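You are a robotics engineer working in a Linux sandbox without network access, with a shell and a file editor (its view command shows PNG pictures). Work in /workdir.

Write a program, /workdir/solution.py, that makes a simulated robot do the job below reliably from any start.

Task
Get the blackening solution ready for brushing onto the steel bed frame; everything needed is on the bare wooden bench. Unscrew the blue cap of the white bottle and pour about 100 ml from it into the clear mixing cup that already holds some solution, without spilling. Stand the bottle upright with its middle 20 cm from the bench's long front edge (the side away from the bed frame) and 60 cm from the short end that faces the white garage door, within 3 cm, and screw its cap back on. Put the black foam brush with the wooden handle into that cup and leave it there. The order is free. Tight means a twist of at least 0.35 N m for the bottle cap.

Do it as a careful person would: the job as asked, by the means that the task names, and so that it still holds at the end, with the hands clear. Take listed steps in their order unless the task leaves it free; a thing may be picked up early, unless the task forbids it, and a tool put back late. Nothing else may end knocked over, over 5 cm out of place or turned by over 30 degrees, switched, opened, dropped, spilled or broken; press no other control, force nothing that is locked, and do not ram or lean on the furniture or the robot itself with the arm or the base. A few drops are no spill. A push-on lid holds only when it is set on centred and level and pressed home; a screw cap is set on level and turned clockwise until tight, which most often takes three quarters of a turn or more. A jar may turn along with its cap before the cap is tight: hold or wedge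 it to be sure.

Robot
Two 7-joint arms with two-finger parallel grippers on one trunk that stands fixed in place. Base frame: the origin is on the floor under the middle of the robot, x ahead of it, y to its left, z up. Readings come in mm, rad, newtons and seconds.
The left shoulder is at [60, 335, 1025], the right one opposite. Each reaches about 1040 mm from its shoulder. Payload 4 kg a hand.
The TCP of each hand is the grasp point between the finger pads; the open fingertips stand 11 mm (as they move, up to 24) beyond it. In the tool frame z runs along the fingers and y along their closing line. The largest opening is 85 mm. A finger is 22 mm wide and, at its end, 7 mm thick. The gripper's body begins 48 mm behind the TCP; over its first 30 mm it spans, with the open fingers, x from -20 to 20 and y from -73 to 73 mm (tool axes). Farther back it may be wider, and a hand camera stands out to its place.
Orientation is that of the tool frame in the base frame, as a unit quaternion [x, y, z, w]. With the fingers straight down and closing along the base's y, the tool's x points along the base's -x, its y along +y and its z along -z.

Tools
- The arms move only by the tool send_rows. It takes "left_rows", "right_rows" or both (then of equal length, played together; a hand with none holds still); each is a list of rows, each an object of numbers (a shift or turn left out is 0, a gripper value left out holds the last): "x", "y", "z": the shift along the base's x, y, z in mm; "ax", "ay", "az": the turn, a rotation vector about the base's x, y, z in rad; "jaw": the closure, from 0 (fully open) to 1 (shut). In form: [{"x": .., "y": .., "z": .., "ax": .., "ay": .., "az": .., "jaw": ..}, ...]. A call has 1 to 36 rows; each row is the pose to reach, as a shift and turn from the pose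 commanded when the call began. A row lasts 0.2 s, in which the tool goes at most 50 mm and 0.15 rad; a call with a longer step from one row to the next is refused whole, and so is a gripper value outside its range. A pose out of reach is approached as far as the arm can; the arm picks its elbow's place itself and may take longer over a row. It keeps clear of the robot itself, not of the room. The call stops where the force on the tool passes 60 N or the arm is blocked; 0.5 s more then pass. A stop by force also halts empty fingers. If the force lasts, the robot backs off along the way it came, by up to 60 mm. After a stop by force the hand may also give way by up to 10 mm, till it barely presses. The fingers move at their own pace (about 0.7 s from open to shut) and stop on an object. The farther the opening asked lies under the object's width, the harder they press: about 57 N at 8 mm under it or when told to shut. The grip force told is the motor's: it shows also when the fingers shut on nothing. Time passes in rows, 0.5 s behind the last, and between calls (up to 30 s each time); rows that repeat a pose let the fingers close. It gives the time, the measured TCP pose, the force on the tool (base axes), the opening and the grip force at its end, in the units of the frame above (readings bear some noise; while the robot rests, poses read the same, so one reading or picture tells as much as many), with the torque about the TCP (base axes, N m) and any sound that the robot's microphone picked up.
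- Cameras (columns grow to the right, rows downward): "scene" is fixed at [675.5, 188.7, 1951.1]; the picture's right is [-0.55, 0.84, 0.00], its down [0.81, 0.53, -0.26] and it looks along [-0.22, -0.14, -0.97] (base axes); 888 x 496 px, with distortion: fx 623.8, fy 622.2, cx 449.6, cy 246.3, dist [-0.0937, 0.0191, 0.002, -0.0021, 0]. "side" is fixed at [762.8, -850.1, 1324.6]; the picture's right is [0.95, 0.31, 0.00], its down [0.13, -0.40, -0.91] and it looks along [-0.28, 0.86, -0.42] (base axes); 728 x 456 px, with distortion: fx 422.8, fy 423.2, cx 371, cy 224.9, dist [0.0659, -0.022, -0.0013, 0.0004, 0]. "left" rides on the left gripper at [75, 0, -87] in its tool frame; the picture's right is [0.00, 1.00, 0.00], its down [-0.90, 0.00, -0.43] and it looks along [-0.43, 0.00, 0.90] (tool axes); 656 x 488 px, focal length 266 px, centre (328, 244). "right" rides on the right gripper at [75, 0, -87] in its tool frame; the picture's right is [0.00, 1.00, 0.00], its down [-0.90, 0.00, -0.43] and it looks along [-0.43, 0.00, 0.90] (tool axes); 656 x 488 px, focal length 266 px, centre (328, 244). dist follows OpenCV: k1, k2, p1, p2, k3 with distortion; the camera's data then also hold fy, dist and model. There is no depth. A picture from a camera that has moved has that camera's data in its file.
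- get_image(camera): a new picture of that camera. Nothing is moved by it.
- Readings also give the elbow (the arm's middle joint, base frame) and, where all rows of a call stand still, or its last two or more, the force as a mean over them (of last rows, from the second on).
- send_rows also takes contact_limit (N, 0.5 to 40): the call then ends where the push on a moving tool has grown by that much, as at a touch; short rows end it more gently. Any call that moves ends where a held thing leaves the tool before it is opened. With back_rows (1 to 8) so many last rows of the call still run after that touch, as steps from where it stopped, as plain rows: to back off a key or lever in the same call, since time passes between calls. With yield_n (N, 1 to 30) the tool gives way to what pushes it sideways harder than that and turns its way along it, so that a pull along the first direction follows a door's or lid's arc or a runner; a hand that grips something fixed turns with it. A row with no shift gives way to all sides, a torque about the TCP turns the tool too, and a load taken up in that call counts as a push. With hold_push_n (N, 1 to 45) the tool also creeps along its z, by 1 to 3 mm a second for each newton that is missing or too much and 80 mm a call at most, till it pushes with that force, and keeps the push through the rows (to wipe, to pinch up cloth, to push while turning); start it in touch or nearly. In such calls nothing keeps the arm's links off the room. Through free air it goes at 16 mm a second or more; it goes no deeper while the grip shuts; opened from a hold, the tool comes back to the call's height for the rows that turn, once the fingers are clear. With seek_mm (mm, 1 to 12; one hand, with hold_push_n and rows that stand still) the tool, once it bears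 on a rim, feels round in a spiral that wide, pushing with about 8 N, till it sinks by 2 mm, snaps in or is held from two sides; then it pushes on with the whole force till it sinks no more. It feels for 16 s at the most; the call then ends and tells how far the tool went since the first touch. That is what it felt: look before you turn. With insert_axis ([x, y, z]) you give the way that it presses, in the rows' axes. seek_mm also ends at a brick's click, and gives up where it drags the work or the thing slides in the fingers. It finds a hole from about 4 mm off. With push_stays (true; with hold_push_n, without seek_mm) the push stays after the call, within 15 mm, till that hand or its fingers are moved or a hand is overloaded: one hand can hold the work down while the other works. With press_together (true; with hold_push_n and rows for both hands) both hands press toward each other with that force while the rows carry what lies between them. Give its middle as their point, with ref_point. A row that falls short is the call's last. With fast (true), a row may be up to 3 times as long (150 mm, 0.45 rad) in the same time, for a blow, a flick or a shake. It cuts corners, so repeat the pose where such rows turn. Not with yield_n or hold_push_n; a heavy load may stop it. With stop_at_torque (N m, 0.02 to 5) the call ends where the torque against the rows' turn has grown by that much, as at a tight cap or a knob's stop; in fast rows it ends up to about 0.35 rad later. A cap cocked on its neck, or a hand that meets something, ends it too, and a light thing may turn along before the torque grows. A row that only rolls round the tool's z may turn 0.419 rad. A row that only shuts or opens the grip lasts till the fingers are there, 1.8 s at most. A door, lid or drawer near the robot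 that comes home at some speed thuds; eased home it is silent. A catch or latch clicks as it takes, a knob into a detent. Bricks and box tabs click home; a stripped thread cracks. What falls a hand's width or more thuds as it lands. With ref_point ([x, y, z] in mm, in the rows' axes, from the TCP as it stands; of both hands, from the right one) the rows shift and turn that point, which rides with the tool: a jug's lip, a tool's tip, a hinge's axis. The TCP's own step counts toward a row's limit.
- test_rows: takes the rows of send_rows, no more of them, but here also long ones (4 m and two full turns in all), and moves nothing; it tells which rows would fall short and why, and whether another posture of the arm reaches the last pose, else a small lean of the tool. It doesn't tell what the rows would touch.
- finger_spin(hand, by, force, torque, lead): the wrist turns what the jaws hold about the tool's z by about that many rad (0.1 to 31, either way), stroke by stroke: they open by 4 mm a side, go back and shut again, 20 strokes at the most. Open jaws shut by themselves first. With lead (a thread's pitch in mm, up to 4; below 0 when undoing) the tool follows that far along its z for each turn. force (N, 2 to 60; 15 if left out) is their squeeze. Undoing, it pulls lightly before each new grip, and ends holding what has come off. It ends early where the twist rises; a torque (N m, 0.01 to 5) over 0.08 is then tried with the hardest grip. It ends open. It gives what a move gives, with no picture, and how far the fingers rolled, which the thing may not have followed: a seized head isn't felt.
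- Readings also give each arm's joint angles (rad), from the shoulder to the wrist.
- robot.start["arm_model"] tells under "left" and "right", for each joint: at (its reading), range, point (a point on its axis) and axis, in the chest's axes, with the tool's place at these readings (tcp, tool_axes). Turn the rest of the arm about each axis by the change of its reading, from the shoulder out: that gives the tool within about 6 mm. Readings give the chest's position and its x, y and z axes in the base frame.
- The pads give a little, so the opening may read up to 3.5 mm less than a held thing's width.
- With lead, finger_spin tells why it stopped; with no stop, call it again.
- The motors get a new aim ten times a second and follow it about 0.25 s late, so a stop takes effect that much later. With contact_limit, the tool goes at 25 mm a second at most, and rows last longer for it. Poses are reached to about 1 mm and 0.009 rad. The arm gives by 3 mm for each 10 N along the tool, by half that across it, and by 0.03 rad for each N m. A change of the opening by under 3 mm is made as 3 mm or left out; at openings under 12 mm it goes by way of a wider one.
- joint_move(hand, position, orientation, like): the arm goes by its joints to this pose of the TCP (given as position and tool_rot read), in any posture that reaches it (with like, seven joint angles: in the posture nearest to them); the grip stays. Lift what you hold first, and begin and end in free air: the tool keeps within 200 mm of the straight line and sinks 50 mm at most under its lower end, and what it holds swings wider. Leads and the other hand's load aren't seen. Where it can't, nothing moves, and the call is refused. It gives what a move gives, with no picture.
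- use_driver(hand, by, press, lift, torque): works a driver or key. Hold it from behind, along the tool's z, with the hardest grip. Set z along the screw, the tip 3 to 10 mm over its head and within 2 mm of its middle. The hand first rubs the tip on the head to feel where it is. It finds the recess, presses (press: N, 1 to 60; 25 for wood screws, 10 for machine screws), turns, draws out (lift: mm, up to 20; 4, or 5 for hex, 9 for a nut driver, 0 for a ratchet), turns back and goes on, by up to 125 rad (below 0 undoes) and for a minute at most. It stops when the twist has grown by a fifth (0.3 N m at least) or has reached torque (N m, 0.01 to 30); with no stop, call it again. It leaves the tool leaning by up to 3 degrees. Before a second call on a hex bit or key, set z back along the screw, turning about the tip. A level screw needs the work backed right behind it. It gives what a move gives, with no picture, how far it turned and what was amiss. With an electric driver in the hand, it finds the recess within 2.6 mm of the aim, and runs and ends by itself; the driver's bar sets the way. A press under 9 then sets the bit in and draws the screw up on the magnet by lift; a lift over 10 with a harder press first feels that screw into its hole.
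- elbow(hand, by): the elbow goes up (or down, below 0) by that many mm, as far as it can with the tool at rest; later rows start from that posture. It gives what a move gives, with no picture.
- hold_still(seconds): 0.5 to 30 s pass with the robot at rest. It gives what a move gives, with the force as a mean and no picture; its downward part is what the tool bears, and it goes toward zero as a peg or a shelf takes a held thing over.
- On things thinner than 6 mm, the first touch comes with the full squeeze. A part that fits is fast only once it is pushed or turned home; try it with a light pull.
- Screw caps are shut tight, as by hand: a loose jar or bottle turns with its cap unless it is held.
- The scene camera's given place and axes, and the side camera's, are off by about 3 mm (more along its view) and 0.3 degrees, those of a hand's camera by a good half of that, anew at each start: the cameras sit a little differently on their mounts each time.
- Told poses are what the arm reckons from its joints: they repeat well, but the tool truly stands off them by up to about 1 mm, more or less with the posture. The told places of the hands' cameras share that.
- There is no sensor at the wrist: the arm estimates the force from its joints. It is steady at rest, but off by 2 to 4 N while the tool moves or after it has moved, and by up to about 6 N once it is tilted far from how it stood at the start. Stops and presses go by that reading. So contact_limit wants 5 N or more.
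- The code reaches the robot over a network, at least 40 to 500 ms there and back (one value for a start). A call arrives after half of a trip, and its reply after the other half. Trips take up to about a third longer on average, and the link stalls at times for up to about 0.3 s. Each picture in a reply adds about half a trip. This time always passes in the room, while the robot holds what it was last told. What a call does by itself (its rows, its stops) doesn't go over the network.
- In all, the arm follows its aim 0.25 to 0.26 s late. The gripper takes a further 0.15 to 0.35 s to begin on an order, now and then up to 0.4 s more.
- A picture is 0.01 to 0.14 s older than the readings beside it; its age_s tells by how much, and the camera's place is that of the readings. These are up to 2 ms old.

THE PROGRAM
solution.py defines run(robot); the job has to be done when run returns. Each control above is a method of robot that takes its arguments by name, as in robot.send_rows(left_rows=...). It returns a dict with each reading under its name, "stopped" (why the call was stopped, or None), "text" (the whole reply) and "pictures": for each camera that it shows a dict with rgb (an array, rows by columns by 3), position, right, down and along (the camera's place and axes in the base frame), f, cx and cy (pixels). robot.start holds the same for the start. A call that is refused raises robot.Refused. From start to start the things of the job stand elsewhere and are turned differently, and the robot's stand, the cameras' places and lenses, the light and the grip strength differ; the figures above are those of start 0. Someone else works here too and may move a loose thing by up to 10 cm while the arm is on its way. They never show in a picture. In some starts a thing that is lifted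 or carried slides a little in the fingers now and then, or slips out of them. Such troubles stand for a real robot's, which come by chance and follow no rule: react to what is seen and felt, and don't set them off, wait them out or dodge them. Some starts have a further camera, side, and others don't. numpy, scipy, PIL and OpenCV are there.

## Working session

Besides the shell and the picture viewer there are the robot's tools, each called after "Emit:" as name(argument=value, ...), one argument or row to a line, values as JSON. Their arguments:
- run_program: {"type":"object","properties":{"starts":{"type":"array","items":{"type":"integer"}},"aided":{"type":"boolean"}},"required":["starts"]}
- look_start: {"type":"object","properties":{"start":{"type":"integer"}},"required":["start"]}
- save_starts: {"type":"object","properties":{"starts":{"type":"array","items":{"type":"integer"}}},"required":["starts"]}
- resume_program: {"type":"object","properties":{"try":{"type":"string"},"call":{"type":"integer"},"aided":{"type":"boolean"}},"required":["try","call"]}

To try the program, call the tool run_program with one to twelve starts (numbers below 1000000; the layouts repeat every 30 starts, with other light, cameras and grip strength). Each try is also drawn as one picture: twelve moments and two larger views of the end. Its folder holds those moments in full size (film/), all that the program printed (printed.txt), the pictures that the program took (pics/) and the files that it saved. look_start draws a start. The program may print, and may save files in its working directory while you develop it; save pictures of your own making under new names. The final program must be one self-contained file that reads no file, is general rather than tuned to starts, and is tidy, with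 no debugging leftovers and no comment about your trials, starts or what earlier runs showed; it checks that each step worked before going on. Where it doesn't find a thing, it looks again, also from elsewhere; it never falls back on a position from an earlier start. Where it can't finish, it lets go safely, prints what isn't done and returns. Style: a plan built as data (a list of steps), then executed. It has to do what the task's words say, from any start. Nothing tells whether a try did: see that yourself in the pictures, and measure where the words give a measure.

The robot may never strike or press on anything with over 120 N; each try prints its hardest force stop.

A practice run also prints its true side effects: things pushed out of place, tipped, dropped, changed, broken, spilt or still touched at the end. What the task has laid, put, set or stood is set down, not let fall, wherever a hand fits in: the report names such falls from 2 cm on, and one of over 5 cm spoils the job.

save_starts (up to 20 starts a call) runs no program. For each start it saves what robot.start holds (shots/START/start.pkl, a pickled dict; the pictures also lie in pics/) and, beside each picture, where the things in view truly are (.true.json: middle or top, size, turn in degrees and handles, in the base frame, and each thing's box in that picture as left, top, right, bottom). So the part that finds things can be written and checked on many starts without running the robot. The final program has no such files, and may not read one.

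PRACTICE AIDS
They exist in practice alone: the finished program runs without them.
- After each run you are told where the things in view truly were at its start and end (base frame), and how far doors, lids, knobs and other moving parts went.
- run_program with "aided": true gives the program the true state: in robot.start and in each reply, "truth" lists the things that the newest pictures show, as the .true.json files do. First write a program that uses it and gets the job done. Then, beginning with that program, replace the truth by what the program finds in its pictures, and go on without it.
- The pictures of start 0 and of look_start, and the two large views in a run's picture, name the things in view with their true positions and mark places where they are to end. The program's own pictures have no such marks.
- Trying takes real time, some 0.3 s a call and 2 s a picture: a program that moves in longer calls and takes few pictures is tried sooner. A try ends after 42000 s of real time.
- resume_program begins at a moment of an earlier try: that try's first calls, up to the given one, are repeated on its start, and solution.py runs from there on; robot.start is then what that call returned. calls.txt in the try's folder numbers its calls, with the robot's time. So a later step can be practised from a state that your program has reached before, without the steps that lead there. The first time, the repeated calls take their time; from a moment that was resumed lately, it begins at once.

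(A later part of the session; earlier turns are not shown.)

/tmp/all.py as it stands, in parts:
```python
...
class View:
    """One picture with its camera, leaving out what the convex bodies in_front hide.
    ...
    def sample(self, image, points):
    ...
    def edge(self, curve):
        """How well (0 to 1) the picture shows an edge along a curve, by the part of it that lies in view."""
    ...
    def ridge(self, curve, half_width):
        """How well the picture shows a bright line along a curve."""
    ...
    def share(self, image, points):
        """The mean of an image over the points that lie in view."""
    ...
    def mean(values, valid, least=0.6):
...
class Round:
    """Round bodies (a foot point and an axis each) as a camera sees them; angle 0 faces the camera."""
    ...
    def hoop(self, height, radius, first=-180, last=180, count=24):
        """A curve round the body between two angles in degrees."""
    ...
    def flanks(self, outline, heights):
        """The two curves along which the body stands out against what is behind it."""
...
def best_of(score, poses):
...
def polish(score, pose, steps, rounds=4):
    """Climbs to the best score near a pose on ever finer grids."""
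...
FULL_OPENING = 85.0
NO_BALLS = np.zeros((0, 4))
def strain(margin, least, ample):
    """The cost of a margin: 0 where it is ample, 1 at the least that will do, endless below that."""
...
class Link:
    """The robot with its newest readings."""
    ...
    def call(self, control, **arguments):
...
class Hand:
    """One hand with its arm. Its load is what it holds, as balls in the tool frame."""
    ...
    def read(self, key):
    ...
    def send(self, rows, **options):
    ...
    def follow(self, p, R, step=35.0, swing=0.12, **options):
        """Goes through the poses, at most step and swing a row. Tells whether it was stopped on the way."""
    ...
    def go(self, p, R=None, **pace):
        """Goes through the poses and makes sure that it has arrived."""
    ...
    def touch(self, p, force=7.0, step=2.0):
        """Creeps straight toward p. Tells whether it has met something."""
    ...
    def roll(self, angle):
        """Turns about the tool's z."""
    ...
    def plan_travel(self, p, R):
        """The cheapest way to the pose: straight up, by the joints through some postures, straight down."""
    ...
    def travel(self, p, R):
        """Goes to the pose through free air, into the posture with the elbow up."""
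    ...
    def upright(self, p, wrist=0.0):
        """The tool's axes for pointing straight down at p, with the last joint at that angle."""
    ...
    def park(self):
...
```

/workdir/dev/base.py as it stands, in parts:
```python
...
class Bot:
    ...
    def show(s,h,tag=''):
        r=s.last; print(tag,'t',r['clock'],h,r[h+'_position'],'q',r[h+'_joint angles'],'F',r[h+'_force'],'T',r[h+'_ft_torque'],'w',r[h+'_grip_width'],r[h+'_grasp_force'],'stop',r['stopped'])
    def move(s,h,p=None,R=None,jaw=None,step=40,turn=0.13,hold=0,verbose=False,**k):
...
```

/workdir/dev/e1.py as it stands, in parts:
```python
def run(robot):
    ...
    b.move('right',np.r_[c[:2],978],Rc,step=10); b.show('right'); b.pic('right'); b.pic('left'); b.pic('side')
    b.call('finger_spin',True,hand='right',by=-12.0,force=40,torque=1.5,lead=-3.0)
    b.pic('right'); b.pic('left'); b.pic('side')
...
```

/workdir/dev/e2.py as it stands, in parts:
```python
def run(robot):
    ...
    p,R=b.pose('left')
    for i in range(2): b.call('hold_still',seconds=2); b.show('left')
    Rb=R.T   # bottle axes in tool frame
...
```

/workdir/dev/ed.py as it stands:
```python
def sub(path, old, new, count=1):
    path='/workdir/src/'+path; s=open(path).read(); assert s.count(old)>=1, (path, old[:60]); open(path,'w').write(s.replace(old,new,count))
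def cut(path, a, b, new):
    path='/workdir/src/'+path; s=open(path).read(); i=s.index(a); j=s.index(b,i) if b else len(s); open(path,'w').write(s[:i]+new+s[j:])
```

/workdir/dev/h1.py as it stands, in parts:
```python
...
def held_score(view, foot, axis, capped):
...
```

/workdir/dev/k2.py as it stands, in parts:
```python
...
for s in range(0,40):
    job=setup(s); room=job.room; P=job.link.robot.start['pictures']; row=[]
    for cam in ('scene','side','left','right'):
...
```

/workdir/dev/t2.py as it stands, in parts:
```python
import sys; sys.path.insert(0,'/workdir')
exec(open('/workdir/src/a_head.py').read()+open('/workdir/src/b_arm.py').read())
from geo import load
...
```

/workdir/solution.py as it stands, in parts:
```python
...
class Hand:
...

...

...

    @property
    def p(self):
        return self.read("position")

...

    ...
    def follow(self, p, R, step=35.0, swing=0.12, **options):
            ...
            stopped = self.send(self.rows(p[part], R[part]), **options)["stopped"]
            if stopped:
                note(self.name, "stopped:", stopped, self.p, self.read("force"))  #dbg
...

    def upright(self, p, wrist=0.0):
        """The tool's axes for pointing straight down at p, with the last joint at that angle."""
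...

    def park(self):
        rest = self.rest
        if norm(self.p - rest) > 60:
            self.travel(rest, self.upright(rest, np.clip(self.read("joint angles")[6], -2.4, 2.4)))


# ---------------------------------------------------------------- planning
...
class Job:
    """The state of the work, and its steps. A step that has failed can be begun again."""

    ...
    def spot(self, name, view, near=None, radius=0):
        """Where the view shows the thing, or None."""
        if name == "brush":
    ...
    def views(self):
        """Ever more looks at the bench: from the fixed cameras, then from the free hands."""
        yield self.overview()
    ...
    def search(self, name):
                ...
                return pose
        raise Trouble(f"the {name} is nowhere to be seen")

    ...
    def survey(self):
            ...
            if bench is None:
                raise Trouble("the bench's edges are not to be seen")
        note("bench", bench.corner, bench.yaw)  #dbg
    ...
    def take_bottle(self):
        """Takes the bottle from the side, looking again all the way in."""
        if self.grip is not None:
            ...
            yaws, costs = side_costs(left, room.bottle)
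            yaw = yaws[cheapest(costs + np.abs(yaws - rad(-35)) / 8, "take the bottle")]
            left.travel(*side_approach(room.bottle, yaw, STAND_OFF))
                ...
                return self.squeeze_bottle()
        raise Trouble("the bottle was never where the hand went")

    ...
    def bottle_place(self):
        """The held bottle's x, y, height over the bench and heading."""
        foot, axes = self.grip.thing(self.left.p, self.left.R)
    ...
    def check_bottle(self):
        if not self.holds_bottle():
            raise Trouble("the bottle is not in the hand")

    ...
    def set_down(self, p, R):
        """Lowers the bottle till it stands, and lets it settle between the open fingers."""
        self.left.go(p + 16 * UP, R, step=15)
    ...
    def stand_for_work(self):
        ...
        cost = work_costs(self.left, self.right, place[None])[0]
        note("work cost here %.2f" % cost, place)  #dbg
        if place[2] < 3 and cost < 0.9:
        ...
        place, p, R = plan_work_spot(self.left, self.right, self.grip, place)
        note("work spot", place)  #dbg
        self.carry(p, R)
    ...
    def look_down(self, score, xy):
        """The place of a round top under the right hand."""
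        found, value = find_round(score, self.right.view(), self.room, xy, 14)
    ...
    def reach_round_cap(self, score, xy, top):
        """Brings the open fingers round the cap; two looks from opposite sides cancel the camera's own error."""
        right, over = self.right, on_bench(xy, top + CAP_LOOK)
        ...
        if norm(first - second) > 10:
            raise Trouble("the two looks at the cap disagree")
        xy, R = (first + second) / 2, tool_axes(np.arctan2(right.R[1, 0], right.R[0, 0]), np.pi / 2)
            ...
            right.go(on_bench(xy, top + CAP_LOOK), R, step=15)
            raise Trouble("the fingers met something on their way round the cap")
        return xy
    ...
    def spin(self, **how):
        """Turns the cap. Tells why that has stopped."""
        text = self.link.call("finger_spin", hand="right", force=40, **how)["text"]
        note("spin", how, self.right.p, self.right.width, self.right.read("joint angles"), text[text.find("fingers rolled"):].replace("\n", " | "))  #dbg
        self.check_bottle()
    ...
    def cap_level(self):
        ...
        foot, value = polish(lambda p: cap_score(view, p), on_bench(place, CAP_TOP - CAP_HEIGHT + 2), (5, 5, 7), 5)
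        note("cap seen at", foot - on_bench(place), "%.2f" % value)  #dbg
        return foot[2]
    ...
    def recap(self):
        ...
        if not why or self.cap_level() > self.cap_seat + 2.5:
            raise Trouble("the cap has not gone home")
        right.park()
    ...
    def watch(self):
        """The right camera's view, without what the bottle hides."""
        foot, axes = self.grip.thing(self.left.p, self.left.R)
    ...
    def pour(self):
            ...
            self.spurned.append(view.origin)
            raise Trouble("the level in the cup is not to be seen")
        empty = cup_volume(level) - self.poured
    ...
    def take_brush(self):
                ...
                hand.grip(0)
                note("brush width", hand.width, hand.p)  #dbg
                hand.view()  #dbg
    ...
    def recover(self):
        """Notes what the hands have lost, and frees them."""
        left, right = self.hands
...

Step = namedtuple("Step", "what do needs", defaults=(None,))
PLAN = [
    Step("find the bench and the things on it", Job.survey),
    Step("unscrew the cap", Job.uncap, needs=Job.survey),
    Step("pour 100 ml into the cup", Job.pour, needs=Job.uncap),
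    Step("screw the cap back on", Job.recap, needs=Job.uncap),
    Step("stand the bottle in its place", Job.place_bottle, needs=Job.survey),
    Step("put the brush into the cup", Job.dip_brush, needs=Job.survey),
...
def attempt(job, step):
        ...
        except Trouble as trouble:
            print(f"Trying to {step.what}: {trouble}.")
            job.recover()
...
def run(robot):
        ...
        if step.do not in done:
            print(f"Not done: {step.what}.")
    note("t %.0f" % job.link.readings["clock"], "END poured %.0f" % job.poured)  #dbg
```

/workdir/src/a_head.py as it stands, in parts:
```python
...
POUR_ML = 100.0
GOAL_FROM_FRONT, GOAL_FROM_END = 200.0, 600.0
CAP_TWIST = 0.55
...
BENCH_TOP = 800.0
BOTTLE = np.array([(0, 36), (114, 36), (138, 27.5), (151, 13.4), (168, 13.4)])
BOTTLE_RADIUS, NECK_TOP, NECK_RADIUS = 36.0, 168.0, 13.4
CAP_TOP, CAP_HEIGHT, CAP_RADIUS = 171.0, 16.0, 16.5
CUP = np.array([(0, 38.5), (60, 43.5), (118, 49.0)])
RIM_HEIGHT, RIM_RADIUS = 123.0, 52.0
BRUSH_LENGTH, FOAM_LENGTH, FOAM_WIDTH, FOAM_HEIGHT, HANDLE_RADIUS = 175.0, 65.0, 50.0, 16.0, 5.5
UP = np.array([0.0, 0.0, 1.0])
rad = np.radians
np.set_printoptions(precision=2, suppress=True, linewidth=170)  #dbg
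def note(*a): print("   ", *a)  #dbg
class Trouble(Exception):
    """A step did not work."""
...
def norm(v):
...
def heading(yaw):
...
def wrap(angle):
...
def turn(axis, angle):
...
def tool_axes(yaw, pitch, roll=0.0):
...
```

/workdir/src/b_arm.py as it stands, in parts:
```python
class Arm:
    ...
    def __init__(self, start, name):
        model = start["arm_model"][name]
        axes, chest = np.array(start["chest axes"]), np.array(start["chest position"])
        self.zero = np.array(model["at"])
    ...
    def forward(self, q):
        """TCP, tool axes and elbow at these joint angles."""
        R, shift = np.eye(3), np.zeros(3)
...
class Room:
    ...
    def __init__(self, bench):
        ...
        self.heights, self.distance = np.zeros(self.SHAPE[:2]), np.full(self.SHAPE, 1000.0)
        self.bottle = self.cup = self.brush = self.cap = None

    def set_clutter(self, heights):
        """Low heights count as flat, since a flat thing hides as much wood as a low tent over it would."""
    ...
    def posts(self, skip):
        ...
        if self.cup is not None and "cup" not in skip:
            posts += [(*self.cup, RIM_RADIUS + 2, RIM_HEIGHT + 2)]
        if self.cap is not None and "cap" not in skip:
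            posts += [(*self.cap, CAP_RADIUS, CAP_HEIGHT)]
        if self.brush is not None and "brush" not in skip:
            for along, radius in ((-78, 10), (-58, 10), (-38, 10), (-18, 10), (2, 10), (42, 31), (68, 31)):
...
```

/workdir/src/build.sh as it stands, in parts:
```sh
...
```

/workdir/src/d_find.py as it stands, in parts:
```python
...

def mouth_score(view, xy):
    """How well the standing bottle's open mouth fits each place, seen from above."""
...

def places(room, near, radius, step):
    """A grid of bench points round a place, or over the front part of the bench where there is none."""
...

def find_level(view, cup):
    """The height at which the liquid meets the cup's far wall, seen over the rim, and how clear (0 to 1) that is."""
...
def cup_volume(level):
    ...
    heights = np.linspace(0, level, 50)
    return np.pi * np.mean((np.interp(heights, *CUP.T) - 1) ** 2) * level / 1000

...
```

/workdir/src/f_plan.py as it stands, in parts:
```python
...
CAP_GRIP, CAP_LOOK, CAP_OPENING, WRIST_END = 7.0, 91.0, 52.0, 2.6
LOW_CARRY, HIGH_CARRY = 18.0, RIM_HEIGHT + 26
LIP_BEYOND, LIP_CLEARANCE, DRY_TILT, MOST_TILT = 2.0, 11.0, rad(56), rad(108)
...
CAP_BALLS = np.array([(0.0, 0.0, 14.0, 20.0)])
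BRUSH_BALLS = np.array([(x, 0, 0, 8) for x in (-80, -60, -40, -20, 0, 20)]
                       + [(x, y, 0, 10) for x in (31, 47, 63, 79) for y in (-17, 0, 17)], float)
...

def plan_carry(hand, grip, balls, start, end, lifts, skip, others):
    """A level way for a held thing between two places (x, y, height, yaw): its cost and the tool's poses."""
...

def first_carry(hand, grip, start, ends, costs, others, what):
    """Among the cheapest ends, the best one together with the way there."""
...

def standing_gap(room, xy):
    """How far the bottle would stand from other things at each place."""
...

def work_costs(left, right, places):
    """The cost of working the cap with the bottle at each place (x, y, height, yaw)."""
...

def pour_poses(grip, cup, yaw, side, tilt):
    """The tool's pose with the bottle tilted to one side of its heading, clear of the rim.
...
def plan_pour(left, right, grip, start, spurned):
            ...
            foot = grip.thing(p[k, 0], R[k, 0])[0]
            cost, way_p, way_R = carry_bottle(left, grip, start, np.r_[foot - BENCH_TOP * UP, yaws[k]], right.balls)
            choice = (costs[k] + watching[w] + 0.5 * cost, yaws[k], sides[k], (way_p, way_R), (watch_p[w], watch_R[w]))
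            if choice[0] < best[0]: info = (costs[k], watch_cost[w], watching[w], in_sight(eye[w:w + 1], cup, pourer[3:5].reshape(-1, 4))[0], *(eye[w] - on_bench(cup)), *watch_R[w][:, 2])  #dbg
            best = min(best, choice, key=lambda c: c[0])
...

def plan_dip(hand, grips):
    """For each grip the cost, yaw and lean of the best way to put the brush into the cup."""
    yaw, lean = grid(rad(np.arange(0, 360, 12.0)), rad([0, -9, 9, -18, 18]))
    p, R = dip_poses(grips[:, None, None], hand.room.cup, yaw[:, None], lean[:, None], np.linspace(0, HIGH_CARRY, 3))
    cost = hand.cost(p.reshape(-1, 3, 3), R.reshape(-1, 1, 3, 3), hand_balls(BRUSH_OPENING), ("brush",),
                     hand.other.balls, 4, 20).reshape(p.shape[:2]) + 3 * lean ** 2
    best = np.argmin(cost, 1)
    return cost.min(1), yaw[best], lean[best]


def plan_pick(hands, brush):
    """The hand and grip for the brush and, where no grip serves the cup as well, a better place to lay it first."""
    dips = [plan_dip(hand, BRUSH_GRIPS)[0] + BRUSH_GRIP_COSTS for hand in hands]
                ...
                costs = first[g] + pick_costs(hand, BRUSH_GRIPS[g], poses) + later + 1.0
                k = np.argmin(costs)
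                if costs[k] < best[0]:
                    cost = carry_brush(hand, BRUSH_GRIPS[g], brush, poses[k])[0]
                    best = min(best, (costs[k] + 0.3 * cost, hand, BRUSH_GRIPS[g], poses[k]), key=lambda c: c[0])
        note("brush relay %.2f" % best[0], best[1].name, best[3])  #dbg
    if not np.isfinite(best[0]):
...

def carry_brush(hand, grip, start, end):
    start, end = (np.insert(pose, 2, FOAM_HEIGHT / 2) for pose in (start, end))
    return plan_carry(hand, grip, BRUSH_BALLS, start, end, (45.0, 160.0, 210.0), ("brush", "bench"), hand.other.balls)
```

```bash
cd /workdir/dev && cp -r ../src /tmp/src_run007 && python3 - <<'E'
from ed import *
sub('a_head.py','def note(*a): print("   ", *a)  #dbg','def note(*a): print(*a, file=NOTES, flush=True)  #dbg\nNOTES = open("notes.txt", "w")  #dbg')
# room
sub('b_arm.py','''        self.bottle = self.cup = self.brush = self.cap = None
''','''        self.bottle = self.cup = self.brush = self.cap = None
        self.dipped = False
''')
sub('b_arm.py','''            posts += [(*self.cup, RIM_RADIUS + 2, RIM_HEIGHT + 2)]
''','''            posts += [(*self.cup, RIM_RADIUS + 2, RIM_HEIGHT + 2)]
            if self.dipped:
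                posts += [(*self.cup, RIM_RADIUS + 25, BRUSH_LENGTH + 15)]
''')
# scores
sub('d_find.py','''def mouth_score(''','''def held_score(view, foot, axis):
    """How well the bottle's shoulder and top fit, with or without the cap, for the camera of the hand that holds it."""
    body = Round(view, foot, axis)
    neck = (view.edge(body.hoop(NECK_TOP, NECK_RADIUS - 0.5)) + view.edge(body.flanks(BOTTLE, np.linspace(154, 166, 5)))) / 2
    top = np.maximum(neck, cap_score(view, foot + (CAP_TOP - CAP_HEIGHT) * axis, axis))
    return 0.65 * view.edge(body.flanks(BOTTLE, np.linspace(100, 153, 26))) + 0.35 * top


def wears_cap(view, foot, axis):
    """Whether the top of the bottle's neck is much darker than its shoulder."""
    body, angles = Round(view, foot, axis), rad(np.arange(-30, 31, 10.0))
    neck, shoulder = (view.sample(view.light, body.points(height, np.interp(height, *BOTTLE.T), angles)).mean()
                      for height in (NECK_TOP - 4, 140))
    return neck < 0.55 * shoulder


def mouth_score(''')
sub('d_find.py','''def places(''','''def dipped_score(view, cup):
    """How well the picture shows the brush's handle leaning out of the cup, whichever way."""
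    yaw, lean = grid(rad(np.arange(0, 360, 3.0)), rad(np.arange(10, 46, 7.0)))
    along = (np.sin(lean)[:, None] * heading(yaw) + np.cos(lean)[:, None] * UP)[:, None]
    points = on_bench(cup, RIM_HEIGHT) + (RIM_RADIUS - 8) * heading(yaw)[:, None] + np.arange(-40, 1, 5.0)[:, None] * along
    return np.max(view.ridge((points, along, True), 1.3 * HANDLE_RADIUS) * view.share(view.wood, points))


def places(''')
sub('d_find.py','''def find_level(''','''def find_near(score, pose, *offsets):
    """The best pose on a grid of offsets from a pose, polished, and its score."""
    pose, _ = best_of(score, pose + np.stack(grid(*offsets), -1))
    return polish(score, pose, [1.2 * (axis[1] - axis[0]) for axis in offsets], 3)


def find_level(''')
sub('d_find.py',"np.mean((np.interp(heights, *CUP.T) - 1) ** 2)","np.mean(np.interp(heights, *CUP.T) ** 2)")
# hand
cut('e_hand.py','    @property\n    def rest(self):',None,'''    def park(self):
        """Goes out of the way of the other arm and of the scene camera."""
        rest = self.arm.shoulder + (305, np.sign(self.arm.shoulder[1]) * 215, 130)
        if norm(self.p - rest) > 60:
            self.travel(rest, self.upright(rest))
''')
cut('e_hand.py','    def upright(self','    def park(self','''    def upright(self, p, wrist=None):
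        """The tool's axes for pointing straight down at p, with the last joint at that angle or about as it is."""
        if wrist is None:
            wrist = np.clip(self.read("joint angles")[6], -2.4, 2.4)
        R = tool_axes(rad(np.arange(0, 360, 2.0)), np.pi / 2)
        return R[np.argmin(np.abs(self.arm.solve(np.tile(p, (len(R), 1)), R)[0][:, 6] - wrist))]

''')
# planning
sub('f_plan.py',"LOW_CARRY, HIGH_CARRY = 18.0, RIM_HEIGHT + 26","LOW_CARRY, HIGH_CARRY = 26.0, RIM_HEIGHT + 26")
sub('f_plan.py','''BRUSH_BALLS = np''','''TURNING_HAND = np.array([(0, 0, 10, 35), (0, 0, -50, 70), (0, 0, -125, 110), (0, 0, -240, 55)], float)
BRUSH_BALLS = np''')
cut('f_plan.py','def plan_carry(','def first_carry(','''def plan_carry(hand, grip, start, end, others):
    """A level way for the held bottle between two places (x, y, height, yaw): its cost and the tool's poses."""
    lifts = [lift for lift in (LOW_CARRY, 50.0, HIGH_CARRY, HIGH_CARRY + 60) if lift >= max(start[2], end[2]) - 12]
    lifts, skip = lifts or [start[2]], ("bottle", "bench")
    t = np.linspace(0, 1, 13)[:, None]
    bends = np.arange(-140, 141, 70.0)
    dx, dy, lift, dyaw = grid(bends, bends, lifts, rad([-35, 0, 35]))
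    way = start + t * (end - start) + 4 * t * (1 - t) * np.c_[dx, dy, 0 * dx, dyaw][:, None]
    way[..., 2] = lift[:, None]
    way = np.concatenate([np.tile(start, (len(way), 1, 1)), way, np.tile(end, (len(way), 1, 1))], 1)
    at, axes = on_bench(way, way[..., 2]), turn(UP, way[..., 3])
    p, R = grip.tool(at, axes)
    load = place_balls(BOTTLE_BALLS, at, axes)
    load_gap = np.minimum(hand.room.clearance(load, skip), gap_between(load, others))[:, 1:-1].min(1)
    cost = (hand.cost(p, R, hand_balls(hand.width), skip, others) + strain(load_gap, 6, 26)
            + np.hypot(dx, dy) / 400 + np.abs(dyaw) / 4 + (lift - min(lifts)) / 250)
    best = np.argmin(cost)
    return cost[best], (p[best, 1:-1], R[best, 1:-1])


''')
cut('f_plan.py','def first_carry(','def standing_gap(','''def best_carry(hand, grip, start, ends, costs, what):
    """Among the cheapest ends, the best one together with the way there."""
    best = (np.inf,)
    for k in np.argsort(costs)[:10]:
        if costs[k] < best[0]:
            cost, way = plan_carry(hand, grip, start, ends[k], hand.other.balls)
            best = min(best, (costs[k] + 0.5 * cost, ends[k], way), key=lambda choice: choice[0])
    if not np.isfinite(best[0]):
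        raise Trouble(f"there is no way to {what}")
    return best[1:]


''')
cut('f_plan.py','def work_costs(','def pour_poses(','''def over_cap(hand, xy, top):
    """The tool's poses for holding, and for looking at, a cap whose top is that high at each place."""
    p = on_bench(xy[..., None, :], top + np.array([CAP_GRIP, CAP_LOOK + 20]))
    toward = p[..., :1, :] - hand.arm.shoulder
    return p, tool_axes(np.arctan2(toward[..., 1], toward[..., 0]), np.pi / 2)


def work_costs(left, right, places):
    """The cost of working the cap with the bottle at each place (x, y, height, yaw)."""
    room, taking = left.room, NO_BALLS
    if room.cap is not None:
        taking = place_balls(TURNING_HAND, *over_cap(right, room.cap, CAP_HEIGHT)).reshape(-1, 4)
    p, R = side_approach(places[:, None], places[:, None, 3], np.array([0, 40.0]))
    bottles = place_balls(BOTTLE_BALLS, on_bench(places), np.eye(3))
    return (right.cost(*over_cap(right, places, CAP_TOP), TURNING_HAND, ("bottle",))
            + left.cost(p, R, hand_balls(FULL_OPENING), ("bottle", "bench", "brush"), taking)
            + strain(np.minimum(standing_gap(room, places), gap_between(bottles, taking)), 10, 45)
            + strain(room.bench.measure(places)[:, 0], BOTTLE_RADIUS + 12, BOTTLE_RADIUS + 45)
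            + 2 * np.maximum(places[:, 3] - rad(10), 0))


def plan_work_spot(left, right, grip, start):
    """Where to stand the bottle so that both hands can work on it, and the way there."""
    from_front, from_end, yaw = grid(np.arange(55, 230, 20.0), np.arange(350, 950, 30.0), rad(np.arange(-80, 26, 15.0)))
    places = np.c_[left.room.bench.point(from_front, from_end), 0 * yaw, yaw]
    costs = work_costs(left, right, places) + norm(places[:, :2] - start[:2]) / 1200 + np.abs(yaw - start[3]) / 10
    return best_carry(left, grip, start, places, costs, "stand the bottle within reach of both hands")


def plan_cap_spot(hand):
    """A bare place on the bench for the cap, well away from the other hand."""
    from_front, from_end = grid(np.arange(45, 260, 15.0), np.arange(400, 1200, 20.0))
    xy = hand.room.bench.point(from_front, from_end)
    p, R = over_cap(hand, xy, CAP_HEIGHT)
    apart = gap_between(place_balls(TURNING_HAND, p, R).reshape(len(xy), -1, 4), hand.other.balls)
    costs = (hand.cost(p, R, TURNING_HAND, ("bench", "cap"), least=-15) + strain(apart, 15, 150)
             + strain(from_front, 30, 120) + norm(xy - hand.arm.shoulder[:2]) / 1000)
    return xy[cheapest(costs, "lay the cap down")]


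''')
sub('f_plan.py','''            cost, way_p, way_R = carry_bottle(left, grip, start, np.r_[foot - BENCH_TOP * UP, yaws[k]], right.balls)
            choice = (costs[k] + watching[w] + 0.5 * cost, yaws[k], sides[k], (way_p, way_R), (watch_p[w], watch_R[w]))
''','''            cost, way = plan_carry(left, grip, start, np.r_[foot - BENCH_TOP * UP, yaws[k]], right.balls)
            choice = (costs[k] + watching[w] + 0.5 * cost, yaws[k], sides[k], way, (watch_p[w], watch_R[w]))
''')
cut('f_plan.py','def plan_dip(','def plan_pick(','''def plan_dip(hand, grips):
    """For each grip the cost, yaw and lean of the best way to put the brush into the cup and to back away."""
    yaw, lean = grid(rad(np.arange(0, 360, 12.0)), rad([0, -9, 9, -18, 18]))
    p, R = dip_poses(grips[:, None, None], hand.room.cup, yaw[:, None], lean[:, None], np.linspace(HIGH_CARRY, 0, 3))
    p = np.concatenate([p, backing_away(p[..., -1, :], R[..., 0, :, :])], -2)
    cost = hand.cost(p.reshape(-1, 5, 3), R.reshape(-1, 1, 3, 3), hand_balls(BRUSH_OPENING), ("brush",),
                     hand.other.balls, 4, 20).reshape(p.shape[:2]) + 3 * lean ** 2
    best = np.argmin(cost, 1)
    return cost.min(1), yaw[best], lean[best]


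''')
sub('f_plan.py','''def plan_dip(''','''def backing_away(p, R):
    """The way of the open hand from the brush in the cup: back, then up."""
    return (p - 45 * R[..., 2] * (1, 1, 0))[..., None, :] + np.array([25, 100.0])[:, None] * UP


def plan_dip(''')
cut('f_plan.py','''                k = np.argmin(costs)
                if costs[k] < best[0]:''','''        note("brush relay''','''                best = min(best, (costs.min(), hand, BRUSH_GRIPS[g], poses[np.argmin(costs)]), key=lambda c: c[0])
''')
cut('f_plan.py','\n\ndef carry_brush(',None,'')
E
cat > ../src/g_job.py <<'E'


# ---------------------------------------------------------------- the job

BOTTLE_SQUEEZE, CAP_SQUEEZE = 2 * BOTTLE_RADIUS - 12.5, 2 * CAP_RADIUS - 9
LEAST_SCORES = {"bottle": (0.52, 0.36), "cup": (0.42, 0.42), "brush": (0.66, 0.5), "cap": (0.62, 0.62)}
ATTEMPTS = 5


class Job:
    """The state of the work, and its steps. A step that has failed can be begun again."""

    def __init__(self, robot):
        self.link = Link(robot)
        self.left, self.right = self.hands = Hand(self.link, "left"), Hand(self.link, "right")
        self.left.other, self.right.other = self.right, self.left
        self.room = None
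        self.scene_error = np.zeros(3)    # what has to be added to places that the scene camera shows
        self.grip = None                  # how the left hand holds the bottle
        self.bottle_sight = None          # where its camera saw the bottle when it was taken
        self.capped = True                # the cap is on the neck
        self.cap_seat = None              # how high the left camera saw the cap when it was tight
        self.cap_aim = None               # where the right camera sees a top that is straight under it, in tool axes
        self.cap_sight = None             # where it saw the cap when that was taken
        self.cup_held = None              # the millilitres in the cup before pouring
        self.poured = 0.0
        self.spurned = []                 # places from which the level in the cup was not to be seen
        self.brush_hold = None            # the hand with the brush, its grip, and where the brush lay

    # ------------------------------------------------------------ looking

    def overview(self, camera="scene"):
        picture = dict(self.link.picture(camera))
        if camera == "scene":
            picture["position"] = picture["position"] + self.scene_error
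        circle = heading(rad(np.arange(0, 360, 45.0))) @ np.array([picture["right"], picture["down"], picture["along"]])
        return View(picture, [ball[:3] + 0.85 * ball[3] * circle for hand in self.hands for ball in hand.balls])

    def spot(self, name, view, near=None, radius=0):
        """Where the view shows the thing, or None."""
        close = view.origin[2] < BENCH_TOP + 480
        if name == "brush":
            pose, value = find_brush(view, self.room, near, radius)
        else:
            score = {"cup": rim_score if close else cup_score, "cap": loose_cap_score,
                     "bottle": bottle_score if self.capped else open_bottle_score}[name]
            cup = None if name == "cup" else self.room.cup
            pose, value = find_round(lambda v, xy: score(v, xy) * (cup is None or norm(xy - cup) > RIM_RADIUS),
                                     view, self.room, near, radius)
        note("t %.0f" % self.link.readings["clock"], name, "close" if close else "far", pose, "%.2f" % value)  #dbg
        return pose if value >= LEAST_SCORES[name][int(close)] else None

    def views(self):
        """Ever more looks at the bench: from the fixed cameras, then from the free hands."""
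        yield self.overview()
        for hand in self.hands:
            if hand is self.right or self.grip is None:
                hand.park()
        yield self.overview()
        if "side" in self.link.robot.start["pictures"]:
            yield self.overview("side")
        for hand in self.hands:
            for y in () if len(hand.load) else (1.0, 0.1):
                p = hand.arm.shoulder * (1, y, 1) + (440, 0, 110)
                if np.isfinite(hand.plan_travel(p, tool_axes(0.0, rad(80)))[0]):
                    hand.travel(p, tool_axes(0.0, rad(80)))
                    yield hand.view()
                    hand.park()

    def search(self, name):
        """Notes where the thing is, looking near where it was and then anywhere. Tells whether it is found."""
        known = getattr(self.room, name)
        for view in self.views():
            pose = None if known is None else self.spot(name, view, known, 125)
            if pose is None:
                pose = self.spot(name, view)
            if pose is not None:
                self.note_place(name, pose)
                return True
        return False

    def locate(self, name):
        if not self.search(name):
            raise Trouble(f"the {name} is nowhere to be seen")
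        return getattr(self.room, name)

    def note_place(self, name, pose):
        """Takes over a place seen from afar if the thing has been moved; a closer look may have told the old one."""
        known = getattr(self.room, name)
        if known is None or norm(pose[:2] - known[:2]) > 13 or np.abs(wrap(pose[2:] - known[2:])).sum() > 0.08:
            if known is not None: note("MOVED", name, known, pose)  #dbg
            setattr(self.room, name, pose)

    def update(self):
        """Notes where the things on the bench are now, as far as the scene camera shows them. Gives its view."""
        view = self.overview()
        self.room.set_clutter(carve([view], self.room, self.room.heights))
        for name in LEAST_SCORES:
            known = getattr(self.room, name)
            pose = None if known is None else self.spot(name, view, known, 125)
            if pose is not None:
                self.note_place(name, pose)
        return view

    def survey(self):
        views = [self.overview(), self.left.view(), self.right.view()]
        bench = find_bench(views)
        if bench is None:
            self.set_room(Room(Bench((400.0, 700.0), 0.0)))
            views = list(self.views())[1:]
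            bench = find_bench(views)
            if bench is None:
                raise Trouble("the bench's edges are not to be seen")
        note("bench", bench.corner, bench.yaw)  #dbg
        self.set_room(Room(bench))
        for name in ("cup", "bottle", "brush"):
            setattr(self.room, name, self.spot(name, views[0]))
        self.room.set_clutter(find_clutter(views, self.room))
        for name in ("cup", "bottle", "brush"):
            if getattr(self.room, name) is None and self.search(name):
                self.room.set_clutter(find_clutter(views, self.room))

    def set_room(self, room):
        self.room = self.left.room = self.right.room = room

    # ------------------------------------------------------------ the bottle

    def take_bottle(self):
        """Takes the bottle from the side, looking again all the way in."""
        if self.grip is not None:
            return self.see_bottle()
        left, room = self.left, self.room
        self.right.park()
        if left.width < FULL_OPENING - 3:
            left.grip(FULL_OPENING)
        for _ in range(ATTEMPTS):
            yaws, costs = side_costs(left, self.locate("bottle"))
            yaw = yaws[cheapest(costs + np.abs(yaws - rad(-35)) / 8, "take the bottle")]
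            left.travel(*side_approach(room.bottle, yaw, STAND_OFF))
            if self.close_in(yaw):
                return self.squeeze_bottle()
        raise Trouble("the bottle was never where the hand went")

    def close_in(self, yaw):
        """Brings the open fingers round the bottle. Tells whether it has stayed where it was."""
        left, room = self.left, self.room
        for back, leeway in ((60.0, 25.0), (0.0, 12.0)):
            xy = self.spot("bottle", left.view(), room.bottle, 20)
            if xy is None or norm(xy - room.bottle) > leeway:
                if not back:
                    left.go(*side_approach(room.bottle, yaw, STAND_OFF))
                return False
            room.bottle = xy
            yaws, costs = side_costs(left, xy)
            if np.isinf(costs[np.argmin(np.abs(yaws - yaw))]):
                return False
            left.go(*side_approach(xy, yaw, back), step=16)
        return True

    def squeeze_bottle(self):
        self.left.grip(BOTTLE_SQUEEZE)
        self.grip, self.bottle_sight, self.room.bottle = SIDE_GRIP, None, None
        self.see_bottle()

    def holds_bottle(self):
        return abs(self.left.width - 2 * BOTTLE_RADIUS) < 8 and self.left.read("grasp_force") > 15

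    def check_bottle(self):
        if not self.holds_bottle():
            raise Trouble("the bottle is not in the hand")

    def see_bottle(self):
        """Notes how the held bottle sits between the fingers now, and whether its cap is on."""
        self.check_bottle()
        view, (foot, axes) = self.left.view(), SIDE_GRIP.thing(self.left.p, self.left.R)
        shift, value = find_near(lambda s: held_score(view, foot + s @ axes.T, axes[:, 2]), np.zeros(3),
                                 np.arange(-16, 17, 2.0), np.arange(-3, 4, 1.0), np.arange(-34, 11, 1.0))
        if value > 0.45:
            if self.bottle_sight is None:
                self.bottle_sight = shift
            self.grip = Grip(SIDE_GRIP.tool_p - (shift - self.bottle_sight) * (1, 0, 1), SIDE_GRIP.tool_R)
            self.capped = wears_cap(view, foot + axes @ shift, axes[:, 2])
        note("held", shift, "%.2f" % value, "slid", SIDE_GRIP.tool_p - self.grip.tool_p, self.capped)  #dbg
        self.left.load = self.grip.load(BOTTLE_BALLS)

    def bottle_slide(self):
        return norm(self.grip.tool_p - SIDE_GRIP.tool_p)

    def bottle_place(self):
        """The held bottle's x, y, height over the bench and heading."""
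        foot, axes = self.grip.thing(self.left.p, self.left.R)
        return np.r_[foot - BENCH_TOP * UP, np.arctan2(axes[1, 0], axes[0, 0])]

    def carry(self, p, R):
        """Lifts the bottle and takes it along the way."""
        self.left.go(p[0], R[0], step=15)
        self.check_bottle()
        self.left.go(p[1:], R[1:], step=22, swing=0.08)
        self.see_bottle()

    def set_down(self, place):
        """Lowers the bottle till it stands, and lets it settle between the open fingers."""
        p, R = self.grip.tool(on_bench(place), turn(UP, place[3]))
        self.left.go(p + 15 * UP, R, step=15)
        self.left.touch(p - 1.0 * UP, force=9)
        self.check_bottle()
        note("set down", self.bottle_place())  #dbg
        self.room.bottle = self.bottle_place()[:2]
        self.left.grip(FULL_OPENING)
        self.grip, self.left.load = None, NO_BALLS

    def stand_for_work(self):
        """Has the bottle stand, freshly held, where the right hand reaches its top."""
        self.take_bottle()
        self.update()
        place = self.bottle_place()
        cost = work_costs(self.left, self.right, place[None])[0]
        note("work cost here %.2f" % cost, place)  #dbg
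        if place[2] < 3 and self.bottle_slide() < 4 and cost < 0.9:
            return
        self.right.park()
        place, way = plan_work_spot(self.left, self.right, self.grip, place)
        note("work spot", place)  #dbg
        self.carry(*way)
        self.set_down(place)
        self.left.go(*side_approach(self.room.bottle, place[3], 0.0))
        self.squeeze_bottle()

    def leave_bottle(self, spots, costs):
        """Stands the held bottle on the best of the spots, backs away and looks whether it stands there."""
        start = self.bottle_place()
        spot = spots[cheapest(costs, "find room for the bottle")]
        yaws, costs = side_costs(self.left, spot)
        ends = np.c_[np.tile(spot, (len(yaws), 1)), 0 * yaws, yaws]
        place, way = best_carry(self.left, self.grip, start, ends, costs + np.abs(yaws - start[3]) / 8, "bring the bottle there")
        self.carry(*way)
        self.set_down(place)
        self.left.go(*side_approach(self.room.bottle, place[3], STAND_OFF), step=20)
        xy = self.spot("bottle", self.left.view(), spot, 30)
        if xy is None or norm(xy - spot) > 12:
            raise Trouble("the bottle does not stand where it should")
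        self.left.park()

    def place_bottle(self):
        self.take_bottle()
        self.right.park()
        self.update()
        offsets = np.vstack([r * heading(rad(np.arange(0, 360, 45.0)))[:, :2] for r in (0, 8, 16)])
        spots = self.room.bench.point(GOAL_FROM_FRONT, GOAL_FROM_END) + offsets
        self.leave_bottle(spots, strain(standing_gap(self.room, spots), 2, 10) + norm(offsets) / 16)

    def stand_bottle_aside(self):
        if self.grip is not None:
            spots = self.room.bench.point(*grid(np.arange(80, 230, 20.0), np.arange(150, 800, 30.0)))
            self.leave_bottle(spots, strain(standing_gap(self.room, spots), 10, 70) + norm(spots - self.left.p[:2]) / 1000)

    # ------------------------------------------------------------ the cap

    def look_down(self, view, score, xy):
        """The place of a round top under the right hand."""
        found, value = find_round(score, view, self.room, xy, 20)
        note("top", found, "%.2f" % value, xy)  #dbg
        if value < 0.4:
            raise Trouble("what the hand came for is not under it")
        return found

    def reach_round_cap(self, score, xy, top):
        """Brings the open fingers round the cap; two looks from opposite sides cancel the camera's own error."""
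        right, over = self.right, on_bench(xy, top + CAP_LOOK)
        right.grip(CAP_OPENING)
        right.travel(over, right.upright(over, np.pi - WRIST_END))
        first = self.look_down(right.view(), score, xy)
        right.roll(-np.pi * right.arm.sense[6])
        second = self.look_down(right.view(), score, xy)
        if norm(first - second) > 10:
            raise Trouble("the two looks at the cap disagree")
        xy, R = (first + second) / 2, tool_axes(np.arctan2(right.R[1, 0], right.R[0, 0]), np.pi / 2)
        self.cap_aim = (on_bench(second) - on_bench(xy)) @ R
        right.go(on_bench(xy, top + CAP_GRIP + np.array([60, 26])), R, step=15)
        if right.touch(on_bench(xy, top + CAP_GRIP), force=10, step=4):
            right.go(on_bench(xy, top + CAP_LOOK), R, step=15)
            raise Trouble("the fingers met something on their way round the cap")

    def holds_cap(self):
        return abs(self.right.width - 2 * CAP_RADIUS) < 4 and self.right.read("grasp_force") > 5

    def see_cap(self, view):
        """Where the right camera sees the held cap, from where it belongs, in tool axes."""
        p, R = self.right.p, self.right.R
        shift, value = find_near(lambda s: cap_score(view, p + (s + (CAP_GRIP + CAP_HEIGHT) * UP) @ R.T, -R[:, 2]),
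                                 np.zeros(3), np.arange(-12, 13, 1.0), np.arange(-3, 4, 1.0), np.arange(-28, 17, 1.0))
        note("cap in hand", shift, "%.2f" % value, self.right.width)  #dbg
        if value < 0.22 or not self.holds_cap():
            raise Trouble("the cap is not in the hand")
        return shift

    def spin(self, **how):
        """Turns the cap. Tells why that has stopped."""
        text = self.link.call("finger_spin", hand="right", force=40, **how)["text"]
        note("spin", how, self.right.p, self.right.width, self.right.read("joint angles"), text[text.find("fingers rolled"):].replace("\n", " | "))  #dbg
        self.check_bottle()
        return text.partition("stopped:")[2].strip()

    def cap_level(self):
        """How high the left camera sees the cap on the held bottle; endless where it sees none."""
        view, place = self.left.view(), self.bottle_place()
        foot, value = polish(lambda p: cap_score(view, p), on_bench(place, CAP_TOP - CAP_HEIGHT + 2), (5, 5, 7), 5)
        note("cap seen at", foot - on_bench(place), "%.2f" % value)  #dbg
        return foot[2] if value > 0.4 else np.inf

    def unscrew(self):
        right = self.right
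        if self.cap_seat is None:
            self.cap_seat = self.cap_level()
        self.reach_round_cap(top_score, self.bottle_place()[:2], CAP_TOP)
        for _ in range(3):
            self.spin(by=-14.0, torque=1.5, lead=-3.0)
            if self.holds_cap():
                break
        else:
            raise Trouble("the cap has not come off")
        right.load = CAP_BALLS
        right.go(on_bench(right.p, CAP_TOP + 60), step=8)
        self.see_bottle()
        if self.capped:
            raise Trouble("the cap is still on the neck")

    def lay_cap(self):
        """Lays the cap on the bench if the right hand has it."""
        right = self.right
        if right.load is CAP_BALLS:
            xy = plan_cap_spot(right)
            right.travel(on_bench(xy, 75), right.upright(on_bench(xy, 75)))
            shift = self.see_cap(right.view())
            right.go(on_bench(xy, CAP_HEIGHT + CAP_GRIP + max(shift[2], 0) + 14), step=15)
            right.touch(on_bench(xy, CAP_HEIGHT + CAP_GRIP + 1), force=8)
            note("cap laid", right.p)  #dbg
            right.grip(CAP_OPENING)
            right.load, self.room.cap = NO_BALLS, xy
            right.go(on_bench(xy, CAP_HEIGHT + CAP_LOOK), step=20)
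            self.room.cap = self.look_down(right.view(), loose_cap_score, xy)

    def take_cap(self):
        right = self.right
        self.reach_round_cap(loose_cap_score, self.locate("cap"), CAP_HEIGHT + 2)
        right.grip(CAP_SQUEEZE)
        self.cap_sight = self.see_cap(right.view())
        if abs(self.cap_sight[0]) > 7:
            raise Trouble("the cap is not in the middle of the fingers")
        right.load, self.room.cap = CAP_BALLS, None
        right.go(on_bench(right.p, CAP_LOOK), step=12)

    def uncap(self):
        if self.right.load is not CAP_BALLS:
            self.stand_for_work()
            if self.capped:
                self.unscrew()
        self.lay_cap()
        if self.room.cap is None:
            self.search("cap")

    def set_cap_on(self):
        """Brings the held cap onto the neck and leaves it there, with the fingers round it."""
        right, xy = self.right, self.bottle_place()[:2]
        over = on_bench(xy, CAP_TOP + CAP_LOOK)
        R = right.upright(over, WRIST_END)
        right.travel(over, R)
        for _ in range(2):
            view = right.view()
            slide = self.see_cap(view) - self.cap_sight
            slide *= np.abs(slide) > (2.5, np.inf, 3.5)
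            if slide[2] < -11:
                raise Trouble("the cap has slid too far between the fingers")
            xy = self.look_down(view, mouth_score, xy)
            over[:2] = xy - (R @ (self.cap_aim + slide))[:2]
            right.go(over, R)
        right.go(on_bench(over, NECK_TOP + CAP_HEIGHT + CAP_GRIP + slide[2] + 8), R, step=12)
        self.left.view()  #dbg
        reply = right.send([{}] * 3, hold_push_n=9, seek_mm=4)
        note("seek", right.p, right.read("force"), reply["stopped"], reply["text"][-200:].replace("\n", " | "))  #dbg
        slide = self.see_cap(right.view()) - self.cap_sight
        self.see_bottle()
        if not self.capped:
            raise Trouble("the cap has not found the neck")
        right.load = NO_BALLS
        if norm(slide) > 4:
            right.grip(CAP_OPENING)
            right.go(right.p + R @ (slide * (1, 0, 1)), step=8)

    def recap(self):
        right = self.right
        self.lay_cap()
        self.stand_for_work()
        if self.capped:
            self.unscrew()
            self.lay_cap()
        self.take_cap()
        self.set_cap_on()
        for _ in range(3):
            why = self.spin(by=14.0, torque=CAP_TWIST, lead=3.0)
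            if why:
                break
        right.grip(CAP_OPENING)
        right.go(on_bench(right.p, CAP_TOP + CAP_LOOK), step=15)
        if "twist" not in why or not self.cap_level() < min(self.cap_seat + 2.8, BENCH_TOP + CAP_TOP):
            raise Trouble("the cap has not gone home")
        right.park()

    # ------------------------------------------------------------ pouring

    def watch(self):
        """The right camera's view, without what the bottle hides."""
        foot, axes = self.grip.thing(self.left.p, self.left.R)
        return self.right.view(rings(BOTTLE[:4] + (0, 4), foot, axes), rings(BOTTLE[3:] + (2, 5), foot, axes))

    def stand_by_cup(self):
        """Has the bottle beside the cup and the right camera over it. Gives the heading and the side for pouring."""
        left, right, room = self.left, self.right, self.room
        right.park()
        self.take_bottle()
        if self.bottle_slide() > 16:
            self.stand_for_work()
        self.update()
        if room.cup is None:
            self.locate("cup")
        yaw, side, way, watch = plan_pour(left, right, self.grip, self.bottle_place(), self.spurned)
        self.carry(*way)
        left.go(*pour_poses(self.grip, room.cup, yaw, side, 0.0), step=15)
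        right.travel(*watch)
        self.see_bottle()
        if self.bottle_slide() > 16:
            raise Trouble("the bottle has slid too far between the fingers")
        view = self.watch()
        cup = self.spot("cup", view, room.cup, 115)
        if cup is None:
            self.spurned.append(view.origin)
            right.park()
            self.locate("cup")
            raise Trouble("the cup was not under the camera")
        error, room.cup = cup - room.cup, cup
        if norm(error) > 20:
            raise Trouble("the cup has been moved")
        if norm(error) < 13:
            self.scene_error[:2] += error
        if find_level(view, cup)[1] < 0.2:
            self.spurned.append(view.origin)
            raise Trouble("the level in the cup is not to be seen")
        return yaw, side

    def pour(self):
        """Tilts in steps till it runs, then by what is missing; the last word has the level at rest."""
        yaw, side = self.stand_by_cup()
        left, cup = self.left, self.room.cup

        def tilt():
            return np.arccos(min(self.grip.thing(left.p, left.R)[1][2, 2], 1.0))

        def tilt_to(angle, swing):
            angles = np.linspace(tilt(), min(angle, MOST_TILT), 12)
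            left.go(*pour_poses(self.grip, cup, yaw, side, angles), step=20, swing=swing)
            self.check_bottle()

        def volume():
            view = self.watch()
            note("t %.1f tilt %.1f holds %.0f level %.2f clear %.2f cup %.2f" % (self.link.readings["clock"], np.degrees(tilt()), retained(tilt()), *find_level(view, cup), rim_score(view, cup)), "ml %.0f" % (cup_volume(find_level(view, cup)[0]) - (self.cup_held or 0)))  #dbg
            if rim_score(view, cup) < 0.3:
                raise Trouble("the cup is no longer under the bottle")
            return cup_volume(find_level(view, cup)[0])

        def missing(wait=0.0):
            if wait:
                self.link.call("hold_still", seconds=wait)
                self.see_bottle()
            self.poured = volume() - self.cup_held
            return POUR_ML - self.poured

        def can_tilt_on():
            return tilt() < MOST_TILT - 0.05

        try:
            tilt_to(DRY_TILT, 0.08)
            self.see_bottle()
            if self.poured < 8:
                self.cup_held = volume()
            wanted = missing()
            if wanted < 8:
                return
            while can_tilt_on():
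                tilt_to(tilt_for(retained(tilt()) - min(28, max(wanted, 15))), 0.05)
                if missing() < wanted - 8:
                    break
            for _ in range(4):
                wanted = missing(1.5)
                if wanted < 8 or not can_tilt_on():
                    break
                tilt_to(tilt_for(retained(tilt()) - wanted), 0.006)
            for _ in range(3):
                steepest, empty = tilt(), not can_tilt_on()
                tilt_to(steepest - 0.3, 0.1)
                wanted = missing(2.5)
                if wanted < 8 or empty:
                    break
                tilt_to(steepest - 0.05, 0.05)
                tilt_to(tilt_for(retained(steepest) - wanted), 0.008)
                self.link.call("hold_still", seconds=2.0)
        finally:
            if self.holds_bottle():
                tilt_to(0.0, 0.1)
        volume()  #dbg

    # ------------------------------------------------------------ the brush

    def holds_brush(self, hand):
        return abs(hand.width - 2 * HANDLE_RADIUS) < 4

    def take_brush(self):
        """Picks the brush up by its handle. Where this grip won't do for the cup, gives a place to lay it first."""
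        room = self.room
        hand, grip, stopover = plan_pick(self.hands, self.locate("brush"))
        p, R = grip.tool(*lying(room.brush))
        hand.grip(BRUSH_OPENING)
        hand.travel(p - BRUSH_STAND_OFF * R[:, 2], R)
        view, offsets = hand.view(), np.arange(-20, 21, 2.0)
        pose, value = find_near(lambda b: near_brush_score(view, b), room.brush, offsets, offsets, offsets[::2] / 130)
        note("brush near", pose, "%.2f" % value)  #dbg
        if value < 0.48:
            raise Trouble("the brush is not under the hand")
        p, R = grip.tool(*lying(pose))
        hand.go(p - np.array([65, 20])[:, None] * R[:, 2], R, step=15)
        if hand.touch(p, force=8, step=2.5):
            hand.go(hand.p + 1.5 * UP)
        view = hand.view()
        note("handle", hand.p - p, *find_near(lambda b: handle_score(view, b), pose, offsets[7:14], offsets[7:14], offsets[9:12] / 60))  #dbg
        if find_near(lambda b: handle_score(view, b), pose, offsets[7:14], offsets[7:14], offsets[9:12] / 60)[1] < 0.14:
            raise Trouble("the handle is not between the fingers")
        hand.grip(0)
        note("brush width", hand.width, hand.p)  #dbg
        if not self.holds_brush(hand):
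            raise Trouble("the fingers have missed the handle")
        hand.load, self.brush_hold, room.brush = grip.load(BRUSH_BALLS), (hand, grip, pose), None
        hand.go(hand.p + 40 * UP, step=10)
        return stopover

    def release_brush(self):
        hand = self.brush_hold[0]
        if not self.holds_brush(hand):
            raise Trouble("the brush is not in the hand")
        hand.grip(BRUSH_OPENING)
        hand.load, self.brush_hold = NO_BALLS, None

    def lay_brush(self, pose=None):
        """Lays the brush on the bench, at that pose or where it lay, if a hand has it."""
        if self.brush_hold is not None:
            hand, grip, home = self.brush_hold
            pose = home if pose is None else pose
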